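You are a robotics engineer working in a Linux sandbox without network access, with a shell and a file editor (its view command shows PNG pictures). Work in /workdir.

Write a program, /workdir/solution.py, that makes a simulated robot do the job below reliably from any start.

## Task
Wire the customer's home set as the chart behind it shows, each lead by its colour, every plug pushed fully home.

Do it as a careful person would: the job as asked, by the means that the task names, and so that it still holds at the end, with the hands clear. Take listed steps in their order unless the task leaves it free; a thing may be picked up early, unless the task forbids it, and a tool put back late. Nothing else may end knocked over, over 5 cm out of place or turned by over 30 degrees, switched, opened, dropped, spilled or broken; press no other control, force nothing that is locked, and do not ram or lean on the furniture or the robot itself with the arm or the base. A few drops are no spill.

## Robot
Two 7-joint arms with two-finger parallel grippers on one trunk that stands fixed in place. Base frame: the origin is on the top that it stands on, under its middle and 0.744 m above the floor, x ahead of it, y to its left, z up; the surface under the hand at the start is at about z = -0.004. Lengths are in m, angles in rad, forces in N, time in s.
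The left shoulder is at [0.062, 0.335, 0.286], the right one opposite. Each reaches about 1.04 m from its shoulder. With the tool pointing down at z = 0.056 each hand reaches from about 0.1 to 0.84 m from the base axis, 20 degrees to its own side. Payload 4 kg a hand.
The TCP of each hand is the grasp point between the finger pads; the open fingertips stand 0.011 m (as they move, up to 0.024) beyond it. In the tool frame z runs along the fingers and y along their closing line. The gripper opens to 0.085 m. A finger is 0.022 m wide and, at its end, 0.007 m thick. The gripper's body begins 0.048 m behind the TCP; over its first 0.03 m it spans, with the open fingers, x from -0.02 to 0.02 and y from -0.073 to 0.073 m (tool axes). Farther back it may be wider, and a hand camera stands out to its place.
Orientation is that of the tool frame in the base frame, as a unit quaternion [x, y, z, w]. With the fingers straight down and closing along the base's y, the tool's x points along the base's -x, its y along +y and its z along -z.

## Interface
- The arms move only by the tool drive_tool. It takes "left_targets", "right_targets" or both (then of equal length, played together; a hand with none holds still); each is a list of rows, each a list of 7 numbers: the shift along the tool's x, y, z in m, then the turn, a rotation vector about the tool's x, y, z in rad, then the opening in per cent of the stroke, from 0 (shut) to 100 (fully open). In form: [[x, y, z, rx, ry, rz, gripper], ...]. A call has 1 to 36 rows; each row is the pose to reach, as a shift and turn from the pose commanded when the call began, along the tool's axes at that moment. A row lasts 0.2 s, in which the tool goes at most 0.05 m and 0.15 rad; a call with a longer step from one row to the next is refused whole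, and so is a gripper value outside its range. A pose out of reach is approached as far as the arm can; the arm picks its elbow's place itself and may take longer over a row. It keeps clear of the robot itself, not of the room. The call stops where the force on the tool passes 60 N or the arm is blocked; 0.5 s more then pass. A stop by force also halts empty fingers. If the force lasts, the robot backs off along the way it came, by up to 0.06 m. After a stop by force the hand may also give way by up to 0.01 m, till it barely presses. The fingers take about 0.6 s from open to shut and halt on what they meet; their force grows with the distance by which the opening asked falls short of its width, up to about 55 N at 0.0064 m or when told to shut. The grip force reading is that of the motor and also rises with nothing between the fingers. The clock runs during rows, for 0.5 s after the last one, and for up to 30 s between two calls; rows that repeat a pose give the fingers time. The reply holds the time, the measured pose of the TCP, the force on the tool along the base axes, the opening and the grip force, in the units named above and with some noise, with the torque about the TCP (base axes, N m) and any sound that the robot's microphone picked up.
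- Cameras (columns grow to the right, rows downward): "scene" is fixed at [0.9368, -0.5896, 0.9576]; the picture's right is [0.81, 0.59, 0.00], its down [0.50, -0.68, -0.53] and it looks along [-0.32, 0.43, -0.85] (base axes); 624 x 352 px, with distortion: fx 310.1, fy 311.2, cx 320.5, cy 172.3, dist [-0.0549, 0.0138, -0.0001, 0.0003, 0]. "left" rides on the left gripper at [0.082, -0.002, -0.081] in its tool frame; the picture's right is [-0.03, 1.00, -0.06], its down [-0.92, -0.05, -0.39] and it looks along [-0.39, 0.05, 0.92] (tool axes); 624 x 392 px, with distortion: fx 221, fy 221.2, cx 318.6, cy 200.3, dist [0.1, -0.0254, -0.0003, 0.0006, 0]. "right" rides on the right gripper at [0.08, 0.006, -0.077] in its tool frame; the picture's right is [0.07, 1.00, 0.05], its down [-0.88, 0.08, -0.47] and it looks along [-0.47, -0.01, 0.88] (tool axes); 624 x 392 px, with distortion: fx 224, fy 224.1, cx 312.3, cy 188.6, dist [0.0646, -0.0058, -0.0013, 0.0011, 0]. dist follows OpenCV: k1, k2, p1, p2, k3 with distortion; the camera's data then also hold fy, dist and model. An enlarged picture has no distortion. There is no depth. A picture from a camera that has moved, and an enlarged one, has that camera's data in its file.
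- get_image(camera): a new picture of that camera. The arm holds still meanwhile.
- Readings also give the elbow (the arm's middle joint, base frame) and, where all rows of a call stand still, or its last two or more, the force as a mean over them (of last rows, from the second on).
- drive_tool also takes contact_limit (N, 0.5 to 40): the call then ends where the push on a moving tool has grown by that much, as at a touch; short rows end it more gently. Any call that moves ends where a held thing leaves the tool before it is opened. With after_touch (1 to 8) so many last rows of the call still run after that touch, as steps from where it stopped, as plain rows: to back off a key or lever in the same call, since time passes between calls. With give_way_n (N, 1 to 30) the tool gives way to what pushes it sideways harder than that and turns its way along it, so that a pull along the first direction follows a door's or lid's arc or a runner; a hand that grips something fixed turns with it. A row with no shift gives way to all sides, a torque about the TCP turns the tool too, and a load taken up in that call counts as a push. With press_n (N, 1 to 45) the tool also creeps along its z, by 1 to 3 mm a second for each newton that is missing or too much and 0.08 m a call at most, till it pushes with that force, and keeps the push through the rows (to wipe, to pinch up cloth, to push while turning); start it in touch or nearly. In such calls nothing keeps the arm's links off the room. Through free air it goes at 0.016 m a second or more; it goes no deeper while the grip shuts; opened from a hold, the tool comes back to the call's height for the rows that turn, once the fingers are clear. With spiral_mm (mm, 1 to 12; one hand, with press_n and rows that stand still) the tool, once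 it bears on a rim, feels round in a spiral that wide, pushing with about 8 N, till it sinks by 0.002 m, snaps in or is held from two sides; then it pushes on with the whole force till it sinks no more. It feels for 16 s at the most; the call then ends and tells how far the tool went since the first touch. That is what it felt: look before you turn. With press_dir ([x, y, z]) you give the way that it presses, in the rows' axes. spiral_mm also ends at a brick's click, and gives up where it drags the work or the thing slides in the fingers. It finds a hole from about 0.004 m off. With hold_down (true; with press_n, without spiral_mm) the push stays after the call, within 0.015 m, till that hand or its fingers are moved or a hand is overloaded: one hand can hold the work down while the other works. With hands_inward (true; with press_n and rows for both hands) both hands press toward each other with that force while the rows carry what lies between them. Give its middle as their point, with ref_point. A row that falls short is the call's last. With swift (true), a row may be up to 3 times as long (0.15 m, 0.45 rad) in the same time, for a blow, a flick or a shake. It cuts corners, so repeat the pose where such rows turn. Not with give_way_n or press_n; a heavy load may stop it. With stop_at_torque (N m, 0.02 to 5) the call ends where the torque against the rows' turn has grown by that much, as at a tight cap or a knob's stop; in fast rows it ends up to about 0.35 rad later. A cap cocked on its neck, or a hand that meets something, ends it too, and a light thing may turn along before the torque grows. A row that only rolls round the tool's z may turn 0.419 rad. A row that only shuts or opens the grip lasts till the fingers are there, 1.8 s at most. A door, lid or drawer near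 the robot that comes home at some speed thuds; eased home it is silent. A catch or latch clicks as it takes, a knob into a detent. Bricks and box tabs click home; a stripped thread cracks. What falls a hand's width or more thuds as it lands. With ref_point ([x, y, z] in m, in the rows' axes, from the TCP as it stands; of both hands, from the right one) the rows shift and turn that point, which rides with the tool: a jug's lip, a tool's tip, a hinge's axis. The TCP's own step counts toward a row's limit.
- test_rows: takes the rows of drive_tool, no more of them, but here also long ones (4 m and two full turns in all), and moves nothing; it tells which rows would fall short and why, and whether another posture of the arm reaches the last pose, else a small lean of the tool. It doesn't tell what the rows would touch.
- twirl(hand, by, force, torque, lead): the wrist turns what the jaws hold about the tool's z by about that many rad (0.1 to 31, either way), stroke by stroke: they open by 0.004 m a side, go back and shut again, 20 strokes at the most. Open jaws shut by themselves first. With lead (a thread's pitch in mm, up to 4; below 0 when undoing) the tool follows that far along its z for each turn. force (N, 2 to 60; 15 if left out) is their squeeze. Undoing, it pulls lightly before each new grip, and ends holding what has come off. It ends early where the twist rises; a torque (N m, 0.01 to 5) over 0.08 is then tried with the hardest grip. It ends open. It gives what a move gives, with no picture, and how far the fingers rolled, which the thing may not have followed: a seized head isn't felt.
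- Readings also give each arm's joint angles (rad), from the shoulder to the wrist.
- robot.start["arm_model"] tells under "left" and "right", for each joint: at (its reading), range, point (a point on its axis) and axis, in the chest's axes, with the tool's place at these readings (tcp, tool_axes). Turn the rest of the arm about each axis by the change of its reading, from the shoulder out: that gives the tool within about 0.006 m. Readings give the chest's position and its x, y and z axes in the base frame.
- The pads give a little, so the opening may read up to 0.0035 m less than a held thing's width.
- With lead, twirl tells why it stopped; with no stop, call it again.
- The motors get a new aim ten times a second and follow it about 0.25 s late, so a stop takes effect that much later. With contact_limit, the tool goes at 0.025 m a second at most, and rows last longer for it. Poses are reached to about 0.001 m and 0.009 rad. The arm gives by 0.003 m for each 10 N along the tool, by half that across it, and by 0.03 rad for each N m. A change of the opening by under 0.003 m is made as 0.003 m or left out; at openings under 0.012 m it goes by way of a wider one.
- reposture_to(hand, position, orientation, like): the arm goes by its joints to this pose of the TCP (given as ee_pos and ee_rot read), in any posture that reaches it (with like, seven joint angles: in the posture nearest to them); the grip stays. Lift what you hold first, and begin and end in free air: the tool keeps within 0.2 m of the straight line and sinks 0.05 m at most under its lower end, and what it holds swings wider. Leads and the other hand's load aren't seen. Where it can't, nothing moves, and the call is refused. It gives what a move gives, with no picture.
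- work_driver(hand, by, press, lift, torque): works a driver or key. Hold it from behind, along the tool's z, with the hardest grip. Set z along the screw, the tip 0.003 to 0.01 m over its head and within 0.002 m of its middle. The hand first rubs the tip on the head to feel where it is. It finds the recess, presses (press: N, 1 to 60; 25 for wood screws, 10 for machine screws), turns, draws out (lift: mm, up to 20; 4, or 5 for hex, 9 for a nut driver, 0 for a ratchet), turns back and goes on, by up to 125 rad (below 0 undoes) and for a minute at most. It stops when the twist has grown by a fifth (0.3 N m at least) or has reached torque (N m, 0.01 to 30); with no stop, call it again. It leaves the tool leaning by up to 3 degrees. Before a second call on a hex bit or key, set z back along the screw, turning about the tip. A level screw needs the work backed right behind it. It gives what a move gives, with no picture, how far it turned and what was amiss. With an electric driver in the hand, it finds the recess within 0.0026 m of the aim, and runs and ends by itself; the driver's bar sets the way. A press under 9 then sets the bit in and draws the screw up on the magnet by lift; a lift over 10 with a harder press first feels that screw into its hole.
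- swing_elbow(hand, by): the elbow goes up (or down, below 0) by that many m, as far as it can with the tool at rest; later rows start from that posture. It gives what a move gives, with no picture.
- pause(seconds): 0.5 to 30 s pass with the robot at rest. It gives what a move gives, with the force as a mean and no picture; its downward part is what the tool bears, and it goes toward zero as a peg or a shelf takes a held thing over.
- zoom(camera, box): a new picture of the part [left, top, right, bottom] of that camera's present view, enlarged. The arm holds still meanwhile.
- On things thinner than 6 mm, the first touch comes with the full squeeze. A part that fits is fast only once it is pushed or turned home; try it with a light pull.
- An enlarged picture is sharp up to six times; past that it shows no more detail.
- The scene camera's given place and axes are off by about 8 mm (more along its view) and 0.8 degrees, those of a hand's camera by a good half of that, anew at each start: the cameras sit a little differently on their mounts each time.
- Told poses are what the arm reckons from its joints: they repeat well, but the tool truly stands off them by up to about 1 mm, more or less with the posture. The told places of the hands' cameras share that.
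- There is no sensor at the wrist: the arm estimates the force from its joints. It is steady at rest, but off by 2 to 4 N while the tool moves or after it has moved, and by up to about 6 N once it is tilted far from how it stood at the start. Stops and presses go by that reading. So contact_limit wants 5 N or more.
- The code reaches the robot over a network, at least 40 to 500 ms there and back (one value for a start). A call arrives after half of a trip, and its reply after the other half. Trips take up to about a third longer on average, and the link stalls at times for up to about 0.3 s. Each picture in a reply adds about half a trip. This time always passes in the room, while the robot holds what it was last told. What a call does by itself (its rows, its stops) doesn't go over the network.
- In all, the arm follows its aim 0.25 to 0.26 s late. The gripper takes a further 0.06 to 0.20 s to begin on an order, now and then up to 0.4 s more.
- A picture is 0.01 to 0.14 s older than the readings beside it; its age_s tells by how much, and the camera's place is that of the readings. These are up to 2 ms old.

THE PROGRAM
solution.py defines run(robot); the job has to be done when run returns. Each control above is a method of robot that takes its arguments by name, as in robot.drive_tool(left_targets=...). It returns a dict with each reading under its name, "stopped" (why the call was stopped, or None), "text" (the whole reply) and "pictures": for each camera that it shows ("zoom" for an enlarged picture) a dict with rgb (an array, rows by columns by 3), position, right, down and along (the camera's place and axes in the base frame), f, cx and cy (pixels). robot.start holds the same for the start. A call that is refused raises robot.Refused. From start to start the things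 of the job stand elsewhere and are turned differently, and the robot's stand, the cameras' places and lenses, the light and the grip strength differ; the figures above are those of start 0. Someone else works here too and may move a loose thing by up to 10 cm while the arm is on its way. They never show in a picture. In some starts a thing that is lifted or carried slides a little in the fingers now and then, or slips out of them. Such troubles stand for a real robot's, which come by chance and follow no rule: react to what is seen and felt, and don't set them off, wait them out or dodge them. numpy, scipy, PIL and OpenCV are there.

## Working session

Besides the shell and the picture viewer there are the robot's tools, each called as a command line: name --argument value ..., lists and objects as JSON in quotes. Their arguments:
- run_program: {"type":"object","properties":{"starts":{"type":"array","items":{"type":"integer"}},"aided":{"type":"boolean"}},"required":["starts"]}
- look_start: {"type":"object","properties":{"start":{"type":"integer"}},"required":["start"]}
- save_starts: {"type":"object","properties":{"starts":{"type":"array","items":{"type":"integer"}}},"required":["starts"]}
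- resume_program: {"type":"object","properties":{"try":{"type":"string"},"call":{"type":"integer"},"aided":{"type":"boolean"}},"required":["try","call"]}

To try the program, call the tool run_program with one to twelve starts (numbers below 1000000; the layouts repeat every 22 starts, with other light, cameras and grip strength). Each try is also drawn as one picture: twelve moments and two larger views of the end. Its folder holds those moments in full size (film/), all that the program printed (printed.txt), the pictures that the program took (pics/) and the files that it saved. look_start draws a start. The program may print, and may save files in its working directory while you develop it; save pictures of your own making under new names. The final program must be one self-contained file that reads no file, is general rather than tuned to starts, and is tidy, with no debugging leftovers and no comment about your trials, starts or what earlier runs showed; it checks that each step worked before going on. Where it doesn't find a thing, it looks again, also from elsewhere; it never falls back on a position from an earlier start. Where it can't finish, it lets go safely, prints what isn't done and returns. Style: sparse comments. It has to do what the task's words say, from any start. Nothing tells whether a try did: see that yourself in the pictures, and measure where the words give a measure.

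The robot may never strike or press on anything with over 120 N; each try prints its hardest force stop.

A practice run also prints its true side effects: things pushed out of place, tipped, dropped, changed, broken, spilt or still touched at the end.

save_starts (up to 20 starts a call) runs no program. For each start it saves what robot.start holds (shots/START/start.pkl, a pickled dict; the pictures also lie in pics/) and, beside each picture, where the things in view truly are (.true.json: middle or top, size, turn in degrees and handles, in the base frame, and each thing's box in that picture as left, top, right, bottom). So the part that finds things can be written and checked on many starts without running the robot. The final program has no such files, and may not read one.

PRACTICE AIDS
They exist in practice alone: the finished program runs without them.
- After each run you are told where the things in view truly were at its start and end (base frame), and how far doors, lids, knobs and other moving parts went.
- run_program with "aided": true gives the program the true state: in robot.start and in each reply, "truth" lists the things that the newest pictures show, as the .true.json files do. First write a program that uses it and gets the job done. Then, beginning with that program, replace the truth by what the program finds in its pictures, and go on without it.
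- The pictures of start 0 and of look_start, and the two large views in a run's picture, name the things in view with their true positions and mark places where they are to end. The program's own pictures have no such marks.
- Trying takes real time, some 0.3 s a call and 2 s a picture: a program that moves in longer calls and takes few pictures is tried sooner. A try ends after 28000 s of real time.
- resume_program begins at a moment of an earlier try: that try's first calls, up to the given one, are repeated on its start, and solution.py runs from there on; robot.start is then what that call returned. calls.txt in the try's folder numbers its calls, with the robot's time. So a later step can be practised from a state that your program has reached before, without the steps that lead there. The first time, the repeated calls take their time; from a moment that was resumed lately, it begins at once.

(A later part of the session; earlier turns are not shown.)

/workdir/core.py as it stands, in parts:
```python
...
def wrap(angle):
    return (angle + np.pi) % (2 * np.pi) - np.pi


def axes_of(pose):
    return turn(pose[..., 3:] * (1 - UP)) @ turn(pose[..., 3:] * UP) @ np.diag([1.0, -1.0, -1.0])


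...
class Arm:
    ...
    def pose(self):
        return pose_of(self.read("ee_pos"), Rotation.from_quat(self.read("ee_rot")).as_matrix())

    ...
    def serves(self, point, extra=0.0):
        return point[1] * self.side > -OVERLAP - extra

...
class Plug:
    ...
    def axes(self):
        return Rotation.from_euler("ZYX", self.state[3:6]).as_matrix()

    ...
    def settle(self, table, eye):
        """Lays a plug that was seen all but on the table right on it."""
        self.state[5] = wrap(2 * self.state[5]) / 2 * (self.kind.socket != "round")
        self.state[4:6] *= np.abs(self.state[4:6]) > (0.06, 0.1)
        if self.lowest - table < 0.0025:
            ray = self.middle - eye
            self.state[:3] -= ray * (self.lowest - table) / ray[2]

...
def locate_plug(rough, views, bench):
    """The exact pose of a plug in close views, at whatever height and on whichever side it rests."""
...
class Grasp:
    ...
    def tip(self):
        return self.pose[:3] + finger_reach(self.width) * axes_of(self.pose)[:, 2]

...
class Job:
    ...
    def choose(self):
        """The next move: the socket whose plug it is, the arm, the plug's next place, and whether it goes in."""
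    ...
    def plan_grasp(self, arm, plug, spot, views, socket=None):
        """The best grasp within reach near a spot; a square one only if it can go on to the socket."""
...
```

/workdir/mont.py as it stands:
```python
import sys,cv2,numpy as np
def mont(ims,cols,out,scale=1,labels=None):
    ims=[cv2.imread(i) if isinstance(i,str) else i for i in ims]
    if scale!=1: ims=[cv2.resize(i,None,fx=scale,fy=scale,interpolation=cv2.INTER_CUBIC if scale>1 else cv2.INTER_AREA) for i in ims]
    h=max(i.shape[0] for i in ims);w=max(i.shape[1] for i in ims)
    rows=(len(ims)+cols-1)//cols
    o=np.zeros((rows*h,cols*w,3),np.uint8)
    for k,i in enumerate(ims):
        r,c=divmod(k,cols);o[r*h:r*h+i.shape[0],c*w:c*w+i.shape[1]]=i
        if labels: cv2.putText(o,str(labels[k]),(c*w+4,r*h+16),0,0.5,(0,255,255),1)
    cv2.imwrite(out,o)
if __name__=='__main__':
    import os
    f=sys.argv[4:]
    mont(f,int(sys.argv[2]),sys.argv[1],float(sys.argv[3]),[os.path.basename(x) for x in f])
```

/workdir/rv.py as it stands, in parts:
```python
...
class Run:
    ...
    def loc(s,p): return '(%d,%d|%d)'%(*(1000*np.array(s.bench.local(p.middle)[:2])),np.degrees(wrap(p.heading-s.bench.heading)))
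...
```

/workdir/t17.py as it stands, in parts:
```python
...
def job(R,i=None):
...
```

```bash
cd /workdir && cat src/c_arm.py src/e_socket.py; cat t39.py mkresume.py rv.py
```

```text
# Arms

UPPER_ARM, FOREARM, HAND = 0.4207, 0.3144, 0.3095
JOINT_LOW = np.array([-3.05, -2.2, -3.05, 0.15, -3.05, 0.08, -3.08])
JOINT_HIGH = np.array([3.05, 2.2, 3.05, 2.55, 3.05, 2.1, 3.08])
JOINT_STIFFNESS = np.array([1200] * 4 + [280] * 3)
# Upper arm, forearm and wrist as bent tubes: share of the length, outward bend, radius.
LINK_SHAPES = [((0.5, 0.58, 0.68, 0.8, 1), (0, 0.012, 0.025, 0.028, 0.026), (0.046, 0.046, 0.046, 0.044, 0.046)),
               ((0, 0.4, 0.7, 1), (-0.026, -0.022, 0, 0), (0.045, 0.042, 0.038, 0.045)),
               ((0, 1), (0, 0), (0.06, 0.06))]
ARM_MARGIN = 0.003
OVERLAP = 0.12  # how far an arm works beyond the robot's middle


class Arm:
    """One arm, with a model of its links to keep them off the partition it reaches over."""

    def __init__(self, robot, name, readings):
        self.robot, self.name, self.readings = robot, name, readings
        self.side = 1 if name == "left" else -1
        self.shoulder = np.array([0.06, 0.33 * self.side, 0.2855])
        self.signs = np.array([-self.side, 1, self.side, 1, self.side, 1, self.side])
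        self.mount = np.zeros(6)
        self.opening = 0.085
        self.wall = None
        self.sockets = {}
        self.snapped = False

    def read(self, what):
        return np.array(self.readings[f"{self.name}_{what}"], float)

    @property
    def pose(self):
        return pose_of(self.read("ee_pos"), Rotation.from_quat(self.read("ee_rot")).as_matrix())

    @property
    def joints(self):
        return self.read("joint angles") * self.signs

    def serves(self, point, extra=0.0):
        return point[1] * self.side > -OVERLAP - extra

    def links(self, joints):
        offsets = {1: [0, 0.0117 * self.side, 0], 2: [0, -0.0127 * self.side, UPPER_ARM],
                   4: [0, 0, FOREARM], 6: [0, 0, HAND]}
        frame = np.tile(np.eye(3), (len(joints), 1, 1))
        points, hinges = [np.tile(self.shoulder, (len(joints), 1))], []
        for k, axis in enumerate((2, 1, 2, 1, 2, 1, 2)):
            hinges.append(frame[:, :, axis])
            frame = frame @ turn(joints[:, k, None] * np.eye(3)[axis])
            points.append(points[-1] + frame @ np.array(offsets.get(k, [0.0, 0.0, 0.0])))
        return np.stack(points, 1), np.stack(hinges, 1), frame * [-1, -1, 1]

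    def room(self, joints):
        """Gap between the links and the partition; a joint near its stop counts as a small gap."""
        points, hinges, _ = self.links(joints)
        outward = hinges[:, 3] * self.side
        ends = [(points[:, 2], points[:, 3] + 0.0127 * outward),
                (points[:, 3], points[:, 5]), (points[:, 5], points[:, 7])]
        gaps = [0.03 * np.minimum(joints - JOINT_LOW, JOINT_HIGH - joints).min(1)]
        for (a, b), (share, bend, radius) in zip(ends, LINK_SHAPES):
            bend, radius = (np.interp(np.linspace(0, 1, 32), share, v)[:, None] for v in (bend, radius))
            balls = np.linspace(a, b, 32) + bend[..., None] * outward
            gaps.append((self.wall.distance(balls) - radius).min(0) if self.wall else np.ones(len(joints)))
        return np.min(gaps, 0)

    def follow(self, joints, poses):
        """Where the joints go on a short way to these poses, and the room that is left there."""
        goal = axes_of(poses)
        for _ in range(3):
            points, hinges, frame = self.links(joints)
            twist = Rotation.from_matrix(goal @ frame.swapaxes(1, 2)).as_rotvec()
            error = np.c_[poses[..., :3] - points[:, 7], twist]
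            motion = np.concatenate([np.cross(hinges, points[:, 7:] - points[:, :7]), hinges], 2)
            gram = motion.swapaxes(1, 2) @ motion + 1e-5 * np.eye(6)
            joints = joints + (motion @ np.linalg.solve(gram, error[..., None]))[..., 0]
        return joints, np.where(np.abs(error).max(1) < 0.002, self.room(joints), -1.0)

    def postures(self, poses):
        """For each pose a fan of elbow-up postures, and their room."""
        swivel = np.tile(np.linspace(-1.05, 1.05, 15), len(poses))[:, None]
        poses = np.repeat(poses, 15, 0)
        goal = axes_of(poses)
        wrist = poses[:, :3] - HAND * goal[:, :, 2] - self.shoulder
        span, line = np.linalg.norm(wrist, axis=1, keepdims=True), unit(wrist)
        along = np.minimum((UPPER_ARM ** 2 - FOREARM ** 2 + span ** 2) / (2 * span), 0.42)
        above = unit(UP - line * line[:, 2:])
        out = np.cos(swivel) * above + np.sin(swivel) * np.cross(line, above)
        elbow = along * line + np.sqrt(UPPER_ARM ** 2 - along ** 2) * out
        frame, joints = np.tile(np.eye(3), (len(poses), 1, 1)), []
        for link in (elbow, wrist - elbow, goal[:, :, 2]):
            x, y, z = np.einsum("nji,nj->in", frame, link)
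            joints += [np.arctan2(y, x), np.arctan2(np.hypot(x, y), z)]
            frame = frame @ Rotation.from_euler("ZY", np.transpose(joints[-2:])).as_matrix()
        x, y, _ = np.einsum("nji,nj->in", frame, -goal[:, :, 0])
        joints, room = self.follow(np.transpose(joints + [np.arctan2(y, x)]), poses)
        return joints.reshape(-1, 15, 7), room.reshape(-1, 15)

    def slack(self, poses):
        """Room to spare at each pose in the best posture; positive where it can be reached."""
        return self.postures(np.array(poses))[1].max(1) - ARM_MARGIN - 0.001

    def spans(self, *poses):
        """Whether the hand can go through these poses in one posture."""
        joints, least = (v[0] for v in self.postures(poses[0][None]))
        for pose in steps(poses):
            joints, room = self.follow(joints, pose)
            least = np.minimum(least, room)
        return least.max() > ARM_MARGIN + 0.001

    def give(self, force):
        """How far the hand yields to a force on it."""
        points, hinges, frame = (v[0] for v in self.links(self.joints[None]))
        motion = np.c_[np.cross(hinges, points[7] - points[:7]), hinges]
        bend = (motion[:, :3] @ force / JOINT_STIFFNESS) @ motion
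        return shifted(bend, 0.0003 * frame[:, 2] * (frame[:, 2] @ force))

    def rows(self, path):
        here, axes = self.pose[:3], axes_of(self.pose)
        path = np.array(path)
        twist = Rotation.from_matrix(axes.T @ axes_of(path)).as_rotvec()
        opening = np.full(len(path), np.clip(self.opening / 0.085 * 100, 0, 100))
        return {f"{self.name}_targets": np.c_[(path[:, :3] - here) @ axes, twist, opening].tolist()}

    def drive(self, path, **options):
        """Plays a path; returns why it was stopped, if it was."""
        for first in range(0, len(path), 24):
            self.readings.update(self.robot.drive_tool(**self.rows(path[first:first + 24]), **options))
            self.snapped |= "snap" in self.readings["text"]
            if self.readings["stopped"]:
                break
        return self.readings["stopped"]

    def move(self, *poses, pace=1.0, **options):
        return self.drive(steps([self.pose, *poses, poses[-1]], pace), **options)

    def grip(self, opening):
        self.opening = opening
        self.drive([self.pose] * 3)
        return float(self.read("grip_width"))

    def prepare(self, path, push=None):
        """Swings the elbow to suit a path; returns the room at each step as far as it then gets."""
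        now = self.joints
        fan = np.vstack([now, self.postures(self.pose[None])[0][0]])
        swing = np.min([self.follow(joints, self.pose)[1] for joints in np.linspace(now, fan, 6)], 0)
        margin = np.clip(swing[0] - 0.0005, -0.01, ARM_MARGIN)
        joints, rooms = fan, np.zeros((len(path), len(fan)))
        for step, pose in enumerate(path):
            joints, rooms[step] = self.follow(joints, pose)
        clear = np.logical_and.accumulate(rooms > margin) & np.r_[True, swing[1:] > margin]
        worth = np.log(np.where(clear, rooms, 1).min(0).clip(0.001, 0.012)) - 0.1 * np.abs(fan - now).max(1)
        worth[0] += 0.3
        if push is not None:
            # The wrist's motors limit a push; it is strongest where two of them share the load.
            points, hinges, _ = self.links(joints)
            worth -= 15 * np.abs(np.cross(hinges[:, 4:], points[:, 7:] - points[:, 4:7]) @ push).max(1)
        best = int(np.argmax(worth + 10 * clear.sum(0)))
        if best:
            self.swing_elbow(now, fan[best])
        return rooms[clear[:, best], best]

    def get_ready(self, *poses, push=None):
        """Takes a posture in which the hand can go through these poses without an elbow swing."""
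        path = steps([self.pose, *poses])
        if len(self.prepare(path, push)) < len(path):
            raise OutOfReach(f"the {self.name} arm has no room there")

    def travel(self, *poses, pace=1.0, **options):
        """Goes through the poses, swinging the elbow wherever the room runs out."""
        path = steps([self.pose, *poses], pace)
        while path:
            rooms = self.prepare(path)
            count = len(rooms)
            if count == 0:
                raise OutOfReach(f"the {self.name} arm cannot get there over the partition")
            if count < len(path) and rooms.max() > 2 * ARM_MARGIN:
                count = np.flatnonzero(rooms > 2 * ARM_MARGIN)[-1] + 1
            leg, path = path[:count], path[count:]
            if self.drive(leg + leg[-1:], **options):
                raise Trouble(f"the {self.name} arm was stopped: {self.readings['stopped']}")

    def swing_elbow(self, now, goal):
        """Changes posture in steps small enough for the hand to stay where it is."""
        pose = self.pose
        stray = np.linalg.norm(self.links((now + goal)[None] / 2)[0][0, 7] - pose[:3])
        for joints in np.linspace(now, goal, 2 + int(np.sqrt(stray / 0.003)))[1:]:
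            self.reposture(pose, self.follow(joints[None], pose)[0][0])

    def reposture(self, pose, joints):
        self.readings.update(self.robot.reposture_to(
            hand=self.name, position=pose[:3].tolist(), like=(joints * self.signs).tolist(),
            orientation=Rotation.from_matrix(axes_of(pose)).as_quat().tolist()))

    def look(self, at=None, across=None):
        """A picture of the whole view, or of about `across` metres around a point."""
        first = self.robot.start["pictures"][self.name]
        height, width = first["rgb"].shape[:2]
        middle, size = np.zeros(2), width
        if at is not None:
            at = axes_of(self.pose).T @ (at - self.pose[:3])
            at = Rotation.from_quat(self.robot.start[f"{self.name}_ee_rot"]).apply(at)
            at += self.robot.start[f"{self.name}_ee_pos"]
            lens = View(first, self.mount)
            flat = (lens.project(at) - lens.centre) / lens.f
            middle = lens.centre + lens.f * flat * (1 + first.get("dist", [0])[0] * flat @ flat)
            size = np.clip(across * lens.f / abs((at - lens.eye) @ lens.axes[:, 2]), 104, width)
        size = np.array([size, size * (height - 4) / width]).astype(int)
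        corner = np.clip(middle - size / 2, 0, [width, height] - size).astype(int)
        reply = self.robot.zoom(camera=self.name, box=[*corner.tolist(), *(corner + size).tolist()])
        return View(reply["pictures"]["zoom"], self.mount, self.pose, self.read("grip_width"))


def move_both(arms, poses):
    for arm, pose in zip(arms, poses):
        pose[5] = arm.pose[5] + wrap(pose[5] - arm.pose[5])
    count = max(len(steps([arm.pose, pose])) for arm, pose in zip(arms, poses))
    rows = {}
    for arm, pose in zip(arms, poses):
        rows.update(arm.rows([*np.linspace(arm.pose, pose, count + 1)[1:], pose]))
    arms[0].readings.update(arms[0].robot.drive_tool(**rows))
    if arms[0].readings["stopped"]:
        raise Trouble(f"the arms were stopped: {arms[0].readings['stopped']}")


# Sockets

SOCKET_HEIGHT, DEVICE_HEIGHT = 0.033, 0.058
AERIAL_SETBACK, AERIAL_HEIGHT = 0.065, 0.19
COUNTER = 0.19  # room between the first socket and the counter beside the table
SOCKET_SIZES = {"square": (0.013, 0.0093), "round": (0.0057, 0.0057), "flat": (0.015, 0.005)}


@dataclass(eq=False)
class Socket:
    shape: str
    centre: np.ndarray
    colour: str = ""
    filled: bool = False
    home: bool = False
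    gap: float = 0.0
    pushes: int = 0


def socket_blobs(view, middle, heading):
    """Dark blobs of a socket's shape on the upright plane through a point: (shape, place)."""
    pixel = 0.00025
    plane = grid(middle, UP, np.arange(-0.03, 0.03, pixel),
                 level(heading + np.pi / 2), np.arange(-0.1, 0.1, pixel))
    grey = np.nan_to_num(view.sample(plane, view.unhidden()).mean(2))
    hits = []
    for threshold in range(12, 240, 4):
        count, labels, stats, centres = cv2.connectedComponentsWithStats(np.uint8(grey < threshold))
        for i in np.flatnonzero((stats[:, 4] > 300) & (stats[:, 4] < 3000)):
            size = np.sqrt(12 * np.var(np.nonzero(labels == i), axis=1))[::-1]
            for shape, wanted in SOCKET_SIZES.items():
                if np.abs(size * pixel - wanted).max() < 0.0012 and stats[i, 4] > 0.95 * size.prod():
                    hits.append((shape, centres[i]))
    blobs = []
    while hits:
        same = [np.linalg.norm(centre - hits[0][1]) < 12 for _, centre in hits]
        shapes, centres = map(np.array, zip(*itertools.compress(hits, same)))
        shape = max(SOCKET_SIZES, key=list(shapes).count)
        column, row = pixel * np.median(centres[shapes == shape], 0)
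        if sum(same) >= 2:
            blobs.append((shape, plane[0, 0] + row * UP + column * level(heading + np.pi / 2)))
        hits = list(itertools.compress(hits, np.logical_not(same)))
    return blobs


def locate_sockets(sightings, bench):
    """Crosses the rays to the blobs; keeps what stands at a socket's height, in the row's order."""
    rays = []
    for view, shape, place in sightings:
        ray = unit(place - view.eye)
        place = on_level(view.eye, place, bench.table + SOCKET_HEIGHT)
        rays.append((view.eye, shape, place, np.eye(3) - np.outer(ray, ray)))
    crossings = []
    while rays:
        same = [r[1] == rays[0][1] and np.linalg.norm(r[2] - rays[0][2]) < 0.008 for r in rays]
        eyes, shapes, _, across = zip(*itertools.compress(rays, same))
        rays = list(itertools.compress(rays, np.logical_not(same)))
        if np.linalg.eigvalsh(sum(across))[0] > 0.01:
            centre = np.linalg.solve(sum(across), sum(m @ eye for m, eye in zip(across, eyes)))
            if abs(centre[2] - bench.table - SOCKET_HEIGHT) < 0.008:
                crossings.append((shapes[0], centre, np.mean(eyes, 0)))
    heights = [centre[2] for _, centre, _ in crossings]
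    sockets = [Socket(shape, on_level(eye, centre, np.median(heights))) for shape, centre, eye in crossings]
    fronts = [socket.centre @ bench.normal for socket in sockets]
    sockets = [socket for socket, front in zip(sockets, fronts) if abs(front - np.median(fronts)) < 0.004]
    return sorted(sockets, key=lambda socket: socket.centre @ bench.along)


class Bench:
    """The table in front of the row of devices."""

    def __init__(self, wall, cloud):
        self.heading, self.normal, self.along = wall.heading, wall.normal, wall.along
        cloud = cloud[(wall.out(cloud) > 0.05) & (wall.out(cloud) < 0.55)]
        self.table = np.median(cloud[np.abs(cloud[:, 2]) < 0.04, 2]) - 0.008
        tops = cloud[(wall.out(cloud) < 0.45) & (np.abs(cloud[:, 2] - self.table - 0.053) < 0.012)]
        if len(tops) < 20:
            raise Trouble("the devices were not found")
        first, last = np.percentile(tops @ wall.along, [1, 99]) + [0.04, 0]
        self.origin = wall.point(np.percentile(wall.out(tops), 90) + 0.005, first, 0)
        self.length, self.sockets, self.sizes = last - first, [], []

    def align(self, sockets):
        out, along, _ = self.local(np.array([socket.centre for socket in sockets]))
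        self.origin = self.point(np.median(out), along[0], -self.table)
        self.length, self.sockets = along[-1] - along[0], sockets
        self.rescale(1.0)

    def rescale(self, size):
        """Takes in a measured size of the set, on which the sockets' height over the table depends."""
        self.sizes.append(size)
        self.table = self.sockets[0].centre[2] - SOCKET_HEIGHT * np.median(self.sizes)

    def point(self, out, along, height=0.0):
        return self.origin + out * self.normal + along * self.along + (self.table + height) * UP

    def local(self, points):
        """Distance from the devices' fronts, from the first socket along the row, and height."""
        offset = points - self.origin
        return offset @ self.normal, offset @ self.along, points[..., 2] - self.table

    def place(self, points):
        out, along, _ = self.local(points)
        return out + 1j * along

    def holds(self, points):
        out, along, _ = self.local(points)
        return (out > 0) & (out < 0.29) & (along > -0.2) & (along < self.length + 0.22 - out / 5)

    def clears(self, poses, opening=0.03):
        """Whether the hand stays off the devices and the counter in these poses."""
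        poses = np.array(poses)
        hand = hand_points(round(opening, 3)) @ axes_of(poses).swapaxes(1, 2)
        out, along, height = self.local(poses[:, None, :3] + hand)
        inside = (out < 0.002) & (height < DEVICE_HEIGHT) | (out < -AERIAL_SETBACK) & (height < AERIAL_HEIGHT)
        return ~(inside | (along < -COUNTER)).any(1)

    def seated(self, socket):
        return Plug(socket.colour, np.r_[socket.centre, self.heading, 0, 0, 1])

    def lying(self, colour, middle, heading):
        length, _, height = KINDS[colour].body
        return Plug(colour, np.r_[(middle - level(heading) * length / 2)[:2], self.table + height / 2, heading, 0, 0, 1])

    def plugged(self):
        return [self.seated(socket) for socket in self.sockets if socket.filled]


# offline grasp + resting pose for logged attempts
from t17 import *
for x in sys.argv[1:]:
    n,k,I=x.split(':'); R=Run(n+'_start'+k); b=R.bench
    for i in map(int,I.split(',')):
        a=R.att[i]; j=job(R,i); core.BEAM=5; j.choose(); s=b.sockets[a['attempt']['socket']]; arm=j.arms[a['attempt']['arm']=='right']; V=a['views'][:3]
        t=time.time(); p=locate_plug(a['attempt']['plug'],V,b); p.settle(b.table,V[0].eye); j.close_views=lambda *x:a['views'][3:6] if 'haul' in a and len(a['views'])>5 else V; txt=''
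        try: g=j.plan_grasp(arm,p,p.tail,V,s)
        except Trouble as e: g=None
        if g is None or g.cost>4:
            try: arm,g=j.plan_haul(p)
            except Trouble as e: txt=str(e)
            txt+=' HAUL%d %s'%(1000*j.notes['haul']['distance'],np.round(1000*b.place(j.notes['haul']['spot'])))
        if g is None: print(k,i,txt); continue
        pose=None if g.square else j.resting_pose(arm,g,s,HANDY+1j*b.local(s.centre)[1]); A=axes_of(g.pose)
        print(k,i,p.colour[:3],R.loc(p),'s%.2f'%p.score,'SQ' if g.square else R.loc(j.notes['goal']['goal'])+str(np.round(pose[3:],2)),'c%.1f w%d o%d'%(g.cost,g.width*1000,g.opening*1000),'x%d z%.1f'%(1000*(g.tip-p.state[:3])@p.axes[:,0],1000*(g.tip[2]-b.table)),'t%.2f/%.2f ask%.1f'%(A[2,0],A[2,1],wrap(g.pose[5]-p.heading)),txt,'%.0fs'%(time.time()-t))
# mkresume.py RUN ATTEMPT ROUNDS -> solution.py that goes on from that attempt's survey; prints the call to resume at
from rv import *
import pickle,base64,os,lg
R=Run(sys.argv[1]); a=R.att[int(sys.argv[2])]; raw=[r for n,kw,r in R.L if n=='note' and kw=='mapped'][0]; st=dict(R.L[0][2]); st.pop('truth',None)
st['pictures']={k:dict(p,rgb=p['rgb'].shape) for k,p in st['pictures'].items()}
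blob=base64.b64encode(pickle.dumps((raw,st,a['survey']['filled'],a['survey'].get('covers'))))
open('dev_resume.py','w').write('''
import base64
def _obj(v):
    if isinstance(v,list): return [_obj(x) for x in v]
        d={k:_obj(x) for k,x in v.items() if k!='__c'}
        if '__c' not in v: return d
        c=globals()[v['__c']]; o=c.__new__(c); o.__dict__.update(d); return o
    return v
def _wire(self):
    raw,st,filled,covers=pickle.loads(base64.b64decode(%r)); m=_obj(raw); self.bench,self.wall=m['bench'],m['wall']
    for p in st['pictures'].values(): p['rgb']=np.zeros(p['rgb'],np.uint8)
    if covers is not None: self.covers=covers
    for s,f in zip(self.bench.sockets,filled): s.filled=s.home=f
    for a in self.arms:
        a.robot.start=st; a.wall=self.wall; a.mount=m['mounts'][a.name]; a.sockets=dict(zip([s for s in self.bench.sockets if a.serves(s.centre)],m['sockets'][a.name]))
    note('mapped',**{k:m[k] for k in('bench','wall','mounts','sockets')}); self.plug_all()
Job.wire=_wire; ROUNDS=%s
'''%(blob,sys.argv[3]))
os.system('./build.sh devlog.py dev_resume.py'); print('resume',sys.argv[1],'at',a['n']-1)
# run viewer: load(dir) -> R with .views (each has .n, .truth), .notes, .bench ; attempts
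import core,lg,numpy as np,sys,warnings,cv2
from core import *
from sv import seg,draw,BGR
from mont import mont
warnings.simplefilter('ignore'); np.set_printoptions(precision=3,suppress=True,linewidth=220); core.note=lambda *a,**k:None
def obj(v):
    if isinstance(v,list): return [obj(x) for x in v]
        d={k:obj(x) for k,x in v.items() if k!='__c'}
        if '__c' not in v: return d
        c=getattr(core,v['__c']); o=c.__new__(c); o.__dict__.update(d); return o
    return v
class Run:
    def __init__(s,name):
        s.name=name; s.L=lg.read('runs/'+name); s.ev=[]; st=s.L[0][2]; s.views=[]; s.bench=None
        for n,kw,r in s.L:
            if n=='note':
                r=obj(r); r['n']=st.get('n'); r['st']=st; s.ev.append((kw,r))
                if kw=='mapped': s.bench=r['bench']; s.wall=r['wall']; s.mounts=r['mounts']; s.map=r
            elif n=='zoom' and 'refused' not in r:
                h=kw['camera']; v=View(r['pictures']['zoom'],np.zeros(6),Arm(None,h,st).pose,st[h+'_grip_width']); v.arm=h; v.truth=r.get('truth'); v.n=r['n']; v.st=st
                s.views.append(v); s.ev.append(('view',v))
            elif 'refused' not in r: st=r; s.ev.append(('call',dict(r,kw=kw,name=n)))
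        if s.bench:
            for v in s.views: v.remount(s.mounts[v.arm])
        s.att=[]; cur=None; pend=[]
        for w,r in s.ev:
            if w in('survey','again','final'):
                cur={w:r,'n':r['n'],'over':pend[-4:],'views':[],'push':[],'calls':[],'ev':[]}
                if s.att and w=='survey': s.att[-1]['views']=s.att[-1]['views'][:-4]
                s.att.append(cur)
            elif w=='view':
                pend.append(r)
                if cur: cur['views'].append(r)
            elif cur and w=='call': cur['calls'].append(r)
            elif cur and w=='push': cur['push'].append(r)
            elif cur: cur[w]=r; r['view']=pend[-1]
            if cur: cur['ev'].append((w,r))
    def loc(s,p): return '(%d,%d|%d)'%(*(1000*np.array(s.bench.local(p.middle)[:2])),np.degrees(wrap(p.heading-s.bench.heading)))
    def plain(s,i):
        a=s.att[i]; P=a['push']
        return 'attempt' in a and 'trouble' not in a and 'caught' not in a and 'snag' not in a and P and P[-1]['snapped'] and sum(r['asked']==0 for r in P)==1 and len(P)<=8 and a['seated']['off'][0]<0.0016 and a['seated']['score']>0.5 and not any('leant' in c['text'] for c in a['calls'])
    def short(s,i):
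        a=s.att[i]; return '%s%d:%d'%(a['attempt']['plug'].colour[:3],a['attempt']['socket'],[r['asked'] for r in a['push'] if r['snapped']][0])
    def line(s,i):
        a=s.att[i]; mm=lambda v:','.join('%.1f'%x for x in np.atleast_1d(1000*v))
        t='%d n%d'%(i,a['n'])+(' miss%d'%a['survey']['missing'] if a.get('survey',{}).get('missing') else '')
        if 'again' in a: t+=' AGAIN %d'%a['again']['socket']
        if 'attempt' in a: r=a['attempt']; t+=' %s %s%s s%.1f>%d%s'%(r['arm'][0],r['plug'].colour,s.loc(r['plug']),r['plug'].score,r['socket'],'' if r['free'] else '!%d'%(1000*r.get('place',[0,0])[1]))
        if 'inspected' in a: p=a['inspected']['plug']; t+=' i%.1f z%d'%(p.score,round(1000*s.bench.local(p.middle)[2]))
        if 'grasp' in a: g=a['grasp']['grasp']; t+=' %s c%.1f t%.2f'%('SQ' if g.square else 'st%d'%(g.width*1000)+(s.loc(a['goal']['goal']) if 'goal' in a else ''),g.cost,np.hypot(*g.pose[3:5]))
        if 'haul' in a: t+=' HAUL%d(%d,%d)'%(1000*a['haul']['distance'],*(1000*np.array(s.bench.local(a['haul']['spot'])[:2])))
        if 'snag' in a: t+=' SNAG'
        if 'inspected' in a and abs(a['inspected']['plug'].state[5])>0.5: t+=' ROLL%.1f'%a['inspected']['plug'].state[5]
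        if 'caught' in a: t+=' CAUGHT%s'%a['caught']['force']
        if 'hover' in a and (a['hover']['score']<0.5 or np.abs(a['hover']['shift'][:2]).max()>0.0015): t+=' h%.2f[%s]'%(a['hover']['score'],mm(a['hover']['shift'][:2]))
        if 'touch' in a: t+=' touch'+mm(a['touch']['short'])
        if 'grip' in a: t+=' w'+mm(a['grip']['width'])
        for w,r in a['ev']:
            if w=='inhand': t+=' ih%.2f[%s]'%(r['score'],mm(r['off']))
        if a['push']: t+=' P '+' '.join('%s/%d%s'%(mm(r['gap']),r['force'],'*'*r['snapped']) for r in a['push'] if r.get('asked',1))
        if 'final' in a: S=[r for w,r in a['ev'] if w=='seated']; t+=' FINAL min%.2f gap%s'%(min(r['score'] for r in S),mm(np.percentile([r['off'][0] for r in S],[0,100]))) if S else ' FINAL'
        elif 'seated' in a: t+=' seat%.1f[%s]'%(a['seated']['score'],mm(a['seated']['off']))
        if any('leant' in c['text'] for c in a['calls']): t+=' LEANT'
        if 'trouble' in a: t+=' !! '+a['trouble']['why'][:60]+a['trouble'].get('error','')
        return t
def calls(R,a,b):
    for w,r in R.ev:
        if w=='call' and a<=r['n']<=b:
            h=r['kw'].get('hand') or ('left' if 'left_targets' in r['kw'] else 'right'); A=Arm(None,h,r)
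            print(r['n'],r['name'][:5],h[0],r['clock'],np.round(A.pose,4),r[h+'_force'],r[h+'_grip_width'],np.round(r[h+'_joint angles'],1),str(lg.extra(r))[:110])
if __name__=='__main__':
    import glob
    for n in [x for a in sys.argv[1:] if a[0]!='-' for x in sorted(glob.glob('runs/'+(a if '_' in a else a+'_*')),key=lambda x:int(x.split('start')[1]))]:
        R=Run(n[5:]); print('==',n[5:],'L%d'%(int(n.split('start')[1])%22),'cpu',[round(r['cpu']) for w,r in R.ev if w not in('view','call')][-1:],'t',[r['clock'] for w,r in R.ev if w=='call'][-1:],' '.join(R.short(i) for i in range(len(R.att)) if R.plain(i)),open(n+'/printed.txt').read().replace('Not done: the','ND').replace('plug is not home in socket','').replace('\n',' ')[:300])
        seen={}
        for i,a in enumerate(R.att):
            if R.plain(i): continue
            if '-t' in sys.argv and not ({'trouble','haul','caught','final','again','snag'}&set(a) or a['push'] or 'ROLL' in R.line(i)): continue
            key=('attempt' in a and a['attempt']['socket'],a.get('trouble',{}).get('why',i)); seen[key]=seen.get(key,0)+1
            if seen[key]<=2: print(R.line(i))
        print('   n',len(R.att),{k:v for k,v in seen.items() if v>2})
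```

```bash
cd /workdir && cat t17.py | head -40; sed -i "s/1000\*r.get('place',\[0,0\])\[1\]/1000*(np.imag(r['place']) if np.ndim(r['place'])==0 else r['place'][1])/" rv.py; cat devlog.py; cat ed.py build.sh
```

```text
# offline replay of survey + planner on a logged run: t17.py RUN [attempts]
from rv import *
import time
def job(R,i=None):
    j=Job.__new__(Job); j.wall=R.wall; j.bench=b=R.bench; j.setbacks=[]; j.phantoms=[]; j.covers=np.zeros((6,6),bool); j.handled=np.zeros(6); j.tries=dict.fromkeys(COLOURS,0); j.chance=np.random.default_rng(0); b.sizes=[1.]
    j.arms=[Arm(None,n,R.L[0][2]) for n in('left','right')]
    for a in j.arms: a.wall=j.wall; a.sockets={s:s.centre for s in b.sockets if a.serves(s.centre)}
    j.notes={}; core.note=lambda w,**k:j.notes.update({w:k})
    if i is not None:
        for s in b.sockets: s.filled=False
        for a in R.att[:i]:
            for w,r in a['ev']:
                if w=='seated': b.sockets[r['socket']].filled=r['score']>0.4
        V=list(R.att[i]['over']); j.go=lambda *a:None
        for a in j.arms: a.look=lambda *x:V.pop(0)
        j.survey()
    return j
if __name__=='__main__':
  R=Run(sys.argv[1]); b=R.bench
  for i in map(int,sys.argv[2].split(',')) if sys.argv[2:] else range(len(R.att)):
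    a=R.att[i]
    if 'inspected' not in a: continue
    t0=time.time(); j=job(R,i); t=time.time(); s,arm,place,plugging=j.choose(); t1=time.time()
    print(i,'plan',arm.name,' '.join('%d%s'%(i,'' if pl else '>%d'%(g[1]*100)) for i,g,pl in j.agenda.plan),[ (p.colour,R.loc(p)) for p in j.loose.values() if not p.score])
    p=a['inspected']['plug']; s=min(j.loose,key=lambda s:np.linalg.norm(j.loose[s].middle-p.middle)); H=[j.handiness(x,[p],s)[0] for x in j.arms]; arm=j.arms[np.argmax(H)]
    j.close_views=lambda *x:a['views'][:3]
    try: g=j.plan_grasp(arm,p,p.tail,a['views'][:3],s)
    except Trouble as e:
        print('  ',p.colour,R.loc(p),np.round(H,1),e)
        try: arm,g=j.plan_haul(p)
        except Trouble as e: print('   haul',e,np.round(b.local(j.notes['haul']['spot']),3),j.notes['haul']['distance']); continue
    t2=time.time(); pose=None if g.square else j.resting_pose(arm,g,s,np.r_[HANDY,b.local(s.centre)[1]]); A=axes_of(g.pose); tip=g.tip
    print('  ',p.colour[:3],R.loc(p),np.round(H),'SQ' if g.square else R.loc(j.notes['goal']['goal'])+str(np.round(b.local(pose[:3]),3)),'c%.1f w%d o%d'%(g.cost,g.width*1000,g.opening*1000),'x%d z%.1f'%(1000*(tip-p.state[:3])@p.axes[:,0],1000*(tip[2]-b.table)),'t%.2f/%.2f ask%.1f sl%.0f'%(A[2,0],A[2,1],wrap(g.pose[5]-p.heading),1000*arm.slack([g.pose])[0]),np.round([t-t0,t1-t,t2-t1,time.time()-t2]))


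# ---- development wrapper
import pickle, traceback, time as _time
np.set_printoptions(precision=4, suppress=True, linewidth=200)
cv2.setNumThreads(1)
def _plain(v):
    if isinstance(v, (list, tuple)): return [_plain(x) for x in v]
    if isinstance(v, dict): return {k: _plain(x) for k, x in v.items()}
    if isinstance(v, (Plug, Grasp, Bench, Wall, Socket)): return {'__c': type(v).__name__, **_plain(vars(v))}
    if isinstance(v, Exception): return '' if isinstance(v, Trouble) else repr(v) + str([(f.name, f.lineno) for f in traceback.extract_tb(v.__traceback__)[1:]])
    return v
def note(what, **kw):
    pickle.dump(('note', what, dict(_plain(kw), cpu=_time.process_time())), _Rec.f); _Rec.f.flush()
class _Rec:
    def __init__(s, r):
        s.r = r; s.start = r.start; s.Refused = r.Refused; _Rec.f = open('log.pkl', 'wb'); s.n = 0; s.truth = None
        s.save('start', {}, r.start)
    def save(s, name, kw, rep):
        rep = dict(rep, n=s.n); rep['pictures'] = {k: dict(p, rgb=cv2.imencode('.jpg', p['rgb'], [cv2.IMWRITE_JPEG_QUALITY, 95, cv2.IMWRITE_JPEG_SAMPLING_FACTOR, cv2.IMWRITE_JPEG_SAMPLING_FACTOR_444])[1].tobytes()) for k, p in rep.get('pictures', {}).items()}
        pickle.dump((name, kw, rep), s.f); s.f.flush(); s.truth = rep.get('truth')
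    def __getattr__(s, name):
        def call(**kw):
            s.n += 1
            try: rep = getattr(s.r, name)(**kw)
            except s.Refused as e:
                s.save(name, kw, {'refused': str(e)}); raise
            s.save(name, kw, rep); return rep
        return call
_run = run
def run(robot):
    try: _run(_Rec(robot))
    except Exception as e: print('CRASH', repr(e), [(f.name, f.lineno) for f in traceback.extract_tb(e.__traceback__)[1:]])
def sub(f,a,b):
    f='src/'+f+'.py'; s=open(f).read(); assert s.count(a)==1,(f,a,s.count(a)); open(f,'w').write(s.replace(a,b))
def between(f,a,b,new):
    f='src/'+f+'.py'; s=open(f).read(); assert s.count(a)==1,(f,a,s.count(a)); i=s.index(a); j=s.index(b,i) if b else len(s); open(f,'w').write(s[:i]+new+s[j:])
#!/bin/bash
# build.sh [devfile...] : core.py = the real program; solution.py = core + dev wrappers
cd /workdir; cat src/[a-z]_*.py > core.py; cat core.py "$@" > solution.py; python3 -c "import solution"
```

```bash
cd /workdir && cat > t40.py <<'EOF'
from t17 import *
for x in sys.argv[1:]:
    n,k,I=x.split(':'); R=Run(n+'_start'+k); b=R.bench
    for i in map(int,I.split(',')):
        a=R.att[i]; j=job(R,i); core.BEAM=5; j.choose(); s=b.sockets[a['attempt']['socket']]; V=a['views'][:3]
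        p=locate_plug(a['attempt']['plug'],V,b); p.settle(b.table,V[0].eye)
        for arm in j.arms:
            if not arm.serves(p.middle): continue
            t=time.time()
            try: g=j.plan_grasp(arm,p,p.tail,V,s)
            except Trouble as e: print(k,i,arm.name,R.loc(p),e); continue
            A=axes_of(g.pose)
            print(k,i,arm.name,p.colour[:3],R.loc(p),'s%.2f'%p.score,'SQ'*g.square,'c%.1f w%d o%d'%(g.cost,g.width*1000,g.opening*1000),'x%d z%.1f'%(1000*(g.tip-p.state[:3])@p.axes[:,0],1000*(g.tip[2]-b.table)),'t%.2f/%.2f ask%.1f'%(A[2,0],A[2,1],wrap(g.pose[5]-p.heading)),'%.0fs'%(time.time()-t))
EOF
./build.sh devlog.py; python t40.py 019:24:0 019:42:3 019:37:2,33,38 019:29:0 019:32:21,24,39 019:31:18 019:25:19,27 019:28:19 019:22:7
```

```text
24 0 right (227,145|7) the fingers cannot get at it
42 3 right (212,213|-64) the fingers cannot get at it
37 2 right (8,446|-88) the fingers cannot get at it
37 33 right blu (84,335|43) s0.92  c1.6 w12 o18 x18 z2.0 t0.15/0.00 ask0.0 2s
37 38 right red (126,480|-90) s0.75  c4.3 w14 o51 x3 z4.2 t0.34/0.00 ask2.2 1s
29 0 right (208,44|108) the fingers cannot get at it
32 21 left red (70,317|28) s0.92  c2.0 w12 o23 x10 z6.7 t0.08/0.27 ask0.0 1s
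32 21 right red (70,317|28) s0.92  c1.9 w12 o23 x11 z5.1 t0.21/0.13 ask0.0 1s
32 24 left blu (119,528|-124) s0.46  c2.1 w14 o30 x7 z5.2 t0.43/0.00 ask2.8 1s
32 39 left red (25,368|8) s0.51  c2.8 w3 o10 x68 z19.2 t0.43/-0.00 ask0.4 1s
32 39 right red (25,368|8) s0.51  c2.8 w3 o10 x68 z19.2 t0.43/-0.00 ask0.4 1s
31 18 right bla (74,208|-32) s0.77  c2.8 w11 o25 x29 z20.9 t0.08/0.00 ask-0.3 0s
25 19 right blu (23,301|33) s0.91  c5.6 w3 o30 x50 z0.4 t0.00/0.00 ask-0.4 1s
25 27 left blu (49,439|19) s0.91  c1.8 w14 o23 x17 z6.8 t0.21/0.13 ask0.0 1sTraceback (most recent call last):
  File "/workdir/t40.py", line 13, in <module>
    print(k,i,arm.name,p.colour[:3],R.loc(p),'s%.2f'%p.score,'SQ'*g.square,'c%.1f w%d o%d'%(g.cost,g.width*1000,g.opening*1000),'x%d z%.1f'%(1000*(g.tip-p.state[:3])@p.axes[:,0],1000*(g.tip[2]-b.table)),'t%.2f/%.2f ask%.1f'%(A[2,0],A[2,1],wrap(g.pose[5]-p.heading)),'%.0fs'%(time.time()-t))
                                                             ~~~~^~~~~~~~~
TypeError: can't multiply sequence by non-int of type 'numpy.bool'
```

```bash
cd /workdir && cat ov.py; python rv.py 019_start24 019_start42 019_start29 019_start43 | cut -c1-210 | grep -E "==|HAUL|^[0-5] "; python ov.py 019:24:0,1 019:42:3,4 019:29:0,1 019:37:2,3
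```

```text
# ov.py 018:11:0,5,9 ... -> v/a.png plan mosaics of the surveys (devices at the bottom, socket 0 on the right)
from rv import *
def plan(R,i,px=0.0012):
    a=R.att[i]; b=R.bench; G=grid(b.point(0,0,0.008),b.normal,np.arange(0.3,-0.035,-px),b.along,np.arange(0.9,-0.15,-px))
    S=np.array([v.sample(G,v.unhidden()) for v in a['over']]); D=np.array([np.abs((G-v.eye)@b.along) for v in a['over']])+9*np.isnan(S[...,0])
    im=np.take_along_axis(S,D.argmin(0)[None,...,None],0)[0]; im=np.uint8(255*(np.nan_to_num(im)/255)**0.8)[...,::-1].copy()
    uv=lambda p:(int((0.9-b.local(p)[1])/px),int((0.3-b.local(p)[0])/px))
    for p in a['survey']['plugs']: cv2.circle(im,uv(p.middle),2,(255,0,255),-1)
    if 'attempt' in a: cv2.circle(im,uv(a['attempt']['plug'].middle),22,(255,0,255),1)
    if 'grasp' in a: cv2.arrowedLine(im,uv(a['attempt']['plug'].middle),uv(a['goal']['goal'].middle if 'goal' in a else b.sockets[a['attempt']['socket']].centre),(255,0,255),1)
    cv2.putText(im,'%s:%d'%(R.name.split('start')[1],i),(3,14),0,0.5,(0,255,255)); return im
if __name__=='__main__':
    ims=[]
    for x in sys.argv[1:]:
        n,k,i=x.split(':'); R=Run(n+'_start'+k); ims+=[plan(R,int(j)) for j in i.split(',')]
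    mont(ims,2,'v/a.png')
== 019_start24 L2 cpu [333] t [2824.8] yel9:22 yel6:22 bla1:22 gre0:22 blu8:22 bla3:28 red5:22 red4:22 blu7:36 solution.py:90: RuntimeWarning: invalid value encountered in sqrt   return np.sqrt(0.0575 ** 2 - (o
0 n89 miss2 r green(228,146|7) s0.8>0!59 i0.8 z6 st4(127,78|-146) c2.3 t0.55 HAUL780(166,229) w14.8
1 n125 miss2 l yellow(140,578|31) s0.9>9!578 i0.9 z6 st14(65,578|2) c1.7 t0.45 w14.4
2 n162 miss2 r black(146,9|25) s1.0>1!69 i1.0 z6 st11(109,71|2) c1.7 t0.35 w11.5
3 n193 miss2 l red(82,369|-66) s0.9>4!334 i0.9 z6 st14(65,335|-7) c1.8 t0.25 w15.1
4 n227 miss2 r blue(45,250|-35) s0.8>8!390 i0.8 z6 st14(67,387|-3) c1.6 t0.08 w14.4
5 n256 miss2 r green(223,121|49) s0.7>0!0 i0.7 z6 st4(131,3|-127) c2.3 t0.35 HAUL200(161,241) w2.5
32 n1109 miss2 r green(69,66|60) s0.6>2 i0.6 z6 HAUL48(59,43) !! the fingers cannot get at it
33 n1126 miss2 r green(70,68|60) s0.5>2 i0.5 z6 HAUL50(81,133) !! the fingers cannot get at it
== 019_start42 L20 cpu [238] t [2186.2] blu8:22 red4:28 red5:22 blu7:22 yel6:22 yel9:16 whi10:22 whi11:28 bla3:36 bla1:28 gre2:28 solution.py:90: RuntimeWarning: invalid value encountered in sqrt   return np.sq
0 n89 r green(214,161|-21) s0.8>0!20 i0.8 z6 st14(73,36|-3) c2.3 t0.56 w14.8
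1 n119 r black(22,-36|20) s0.9>1!-16 i1.0 z5 st11(65,-34|2) c1.6 t0.10 w11.2
2 n150 l red(68,424|-51) s0.9>4!354 i0.9 z6 st14(71,387|-4) c1.9 t0.35 w14.5
3 n186 r green(212,214|-63) s0.8>2!153 i0.7 z7 st4(159,140|-125) c2.4 t0.68 HAUL1004(185,8) w2.4
4 n223 l red(83,478|-28) s0.9>5!429 i0.9 z6 st14(64,429|-2) c1.6 t0.26 w14.5
23 n866 r green(52,93|5) s0.5>0 i0.5 z6 HAUL35(107,94) !! the fingers cannot get at it
28 n984 miss1 r green(101,102|-19) s0.0>0 i0.0 z6 st3(74,2|-104) c1.6 t0.68 HAUL31(147,80) h0.00[0.0,0.0] w2.4
== 019_start29 L7 cpu [326] t [2518.8] gre2:28 gre0:22 whi11:46 red4:28 blu7:16 blu8:16 yel6:22 yel9:22 whi10:36 bla3:16 bla1:36 
0 n93 r black(208,48|-72) s0.8>3!188 i0.5 z6 st4(106,162|131) c2.8 t0.35 HAUL611(119,41) h0.51[-1.7,-0.0] w2.4
1 n128 r green(124,214|3) s0.8>2!173 i0.8 z6 st14(79,173|0) c1.7 t0.35 w14.4
3 n201 r green(133,81|51) s0.8>0!119 i0.8 z10 st14(79,130|6) c1.9 t0.37 w14.7
5 n270 r red(26,406|7) s1.0>4!294 i1.0 z6 st14(61,381|3) c1.6 t0.15 w14.4
28 n972 miss1 r black(243,143|46) s0.0>1!94 i0.9 z5 st4(215,148|-159) c2.8 t0.55 HAUL198(141,61) w2.4
29 n1010 r black(219,154|-147) s1.1>1!94 i0.9 z5 st4(178,172|157) c2.6 t0.35 HAUL97(133,76) w2.4
== 019_start43 L21 cpu [255] t [2511.5] gre2:28 red4:28 red5:22 bla3:28 blu8:16 blu7:22 bla1:36 yel9:22 yel6:22 whi10:28 whi11:22 solution.py:90: RuntimeWarning: invalid value encountered in sqrt   return np.sq
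0 n85 r green(211,116|77) s0.7>0!99 i0.8 z6 st4(151,169|138) c2.3 t0.21 HAUL323(142,251) w2.9 !! the right arm was stopped: stopped in row 11 (right hand): t
3 n195 r red(154,435|-56) s0.9>5!328 i0.9 z6 st14(65,330|-29) c2.4 t0.55 w14.8
13 n541 r green(224,114|100) s0.7>0!0 i0.8 z5 st4(195,97|-148) c1.7 t0.45 HAUL208(137,273) w0.0 !! the fingers closed to 0.0000 m
20 n783 r green(224,113|104) s0.6>0!0 i0.6 z5 st4(191,90|-145) c2.0 t0.45 HAUL178(164,285) w2.3 !! the right arm was stopped: stopped in row 16 (right hand): t
26 n910 miss1 r green(144,66|0) s0.0>0!0 i0.0 z5 HAUL39(128,67) !! the fingers cannot get at it
30 n980 miss1 r green(143,66|4) s0.0>0!0 i0.0 z5 st4(66,4|0) c3.5 t0.37 HAUL45(122,67) h0.01[-3.7,-4.2] !! it has moved
33 n1034 miss1 r green(138,59|4) s0.0>0!0 i0.0 z5 HAUL61(101,64) !! the fingers cannot get at it
39 n1139 miss1 r green(144,61|8) s0.0>0!0 i0.0 z5 st4(64,-3|9) c1.5 t0.35 HAUL66(140,123) h0.06[1.9,-0.2] !! it has moved
```

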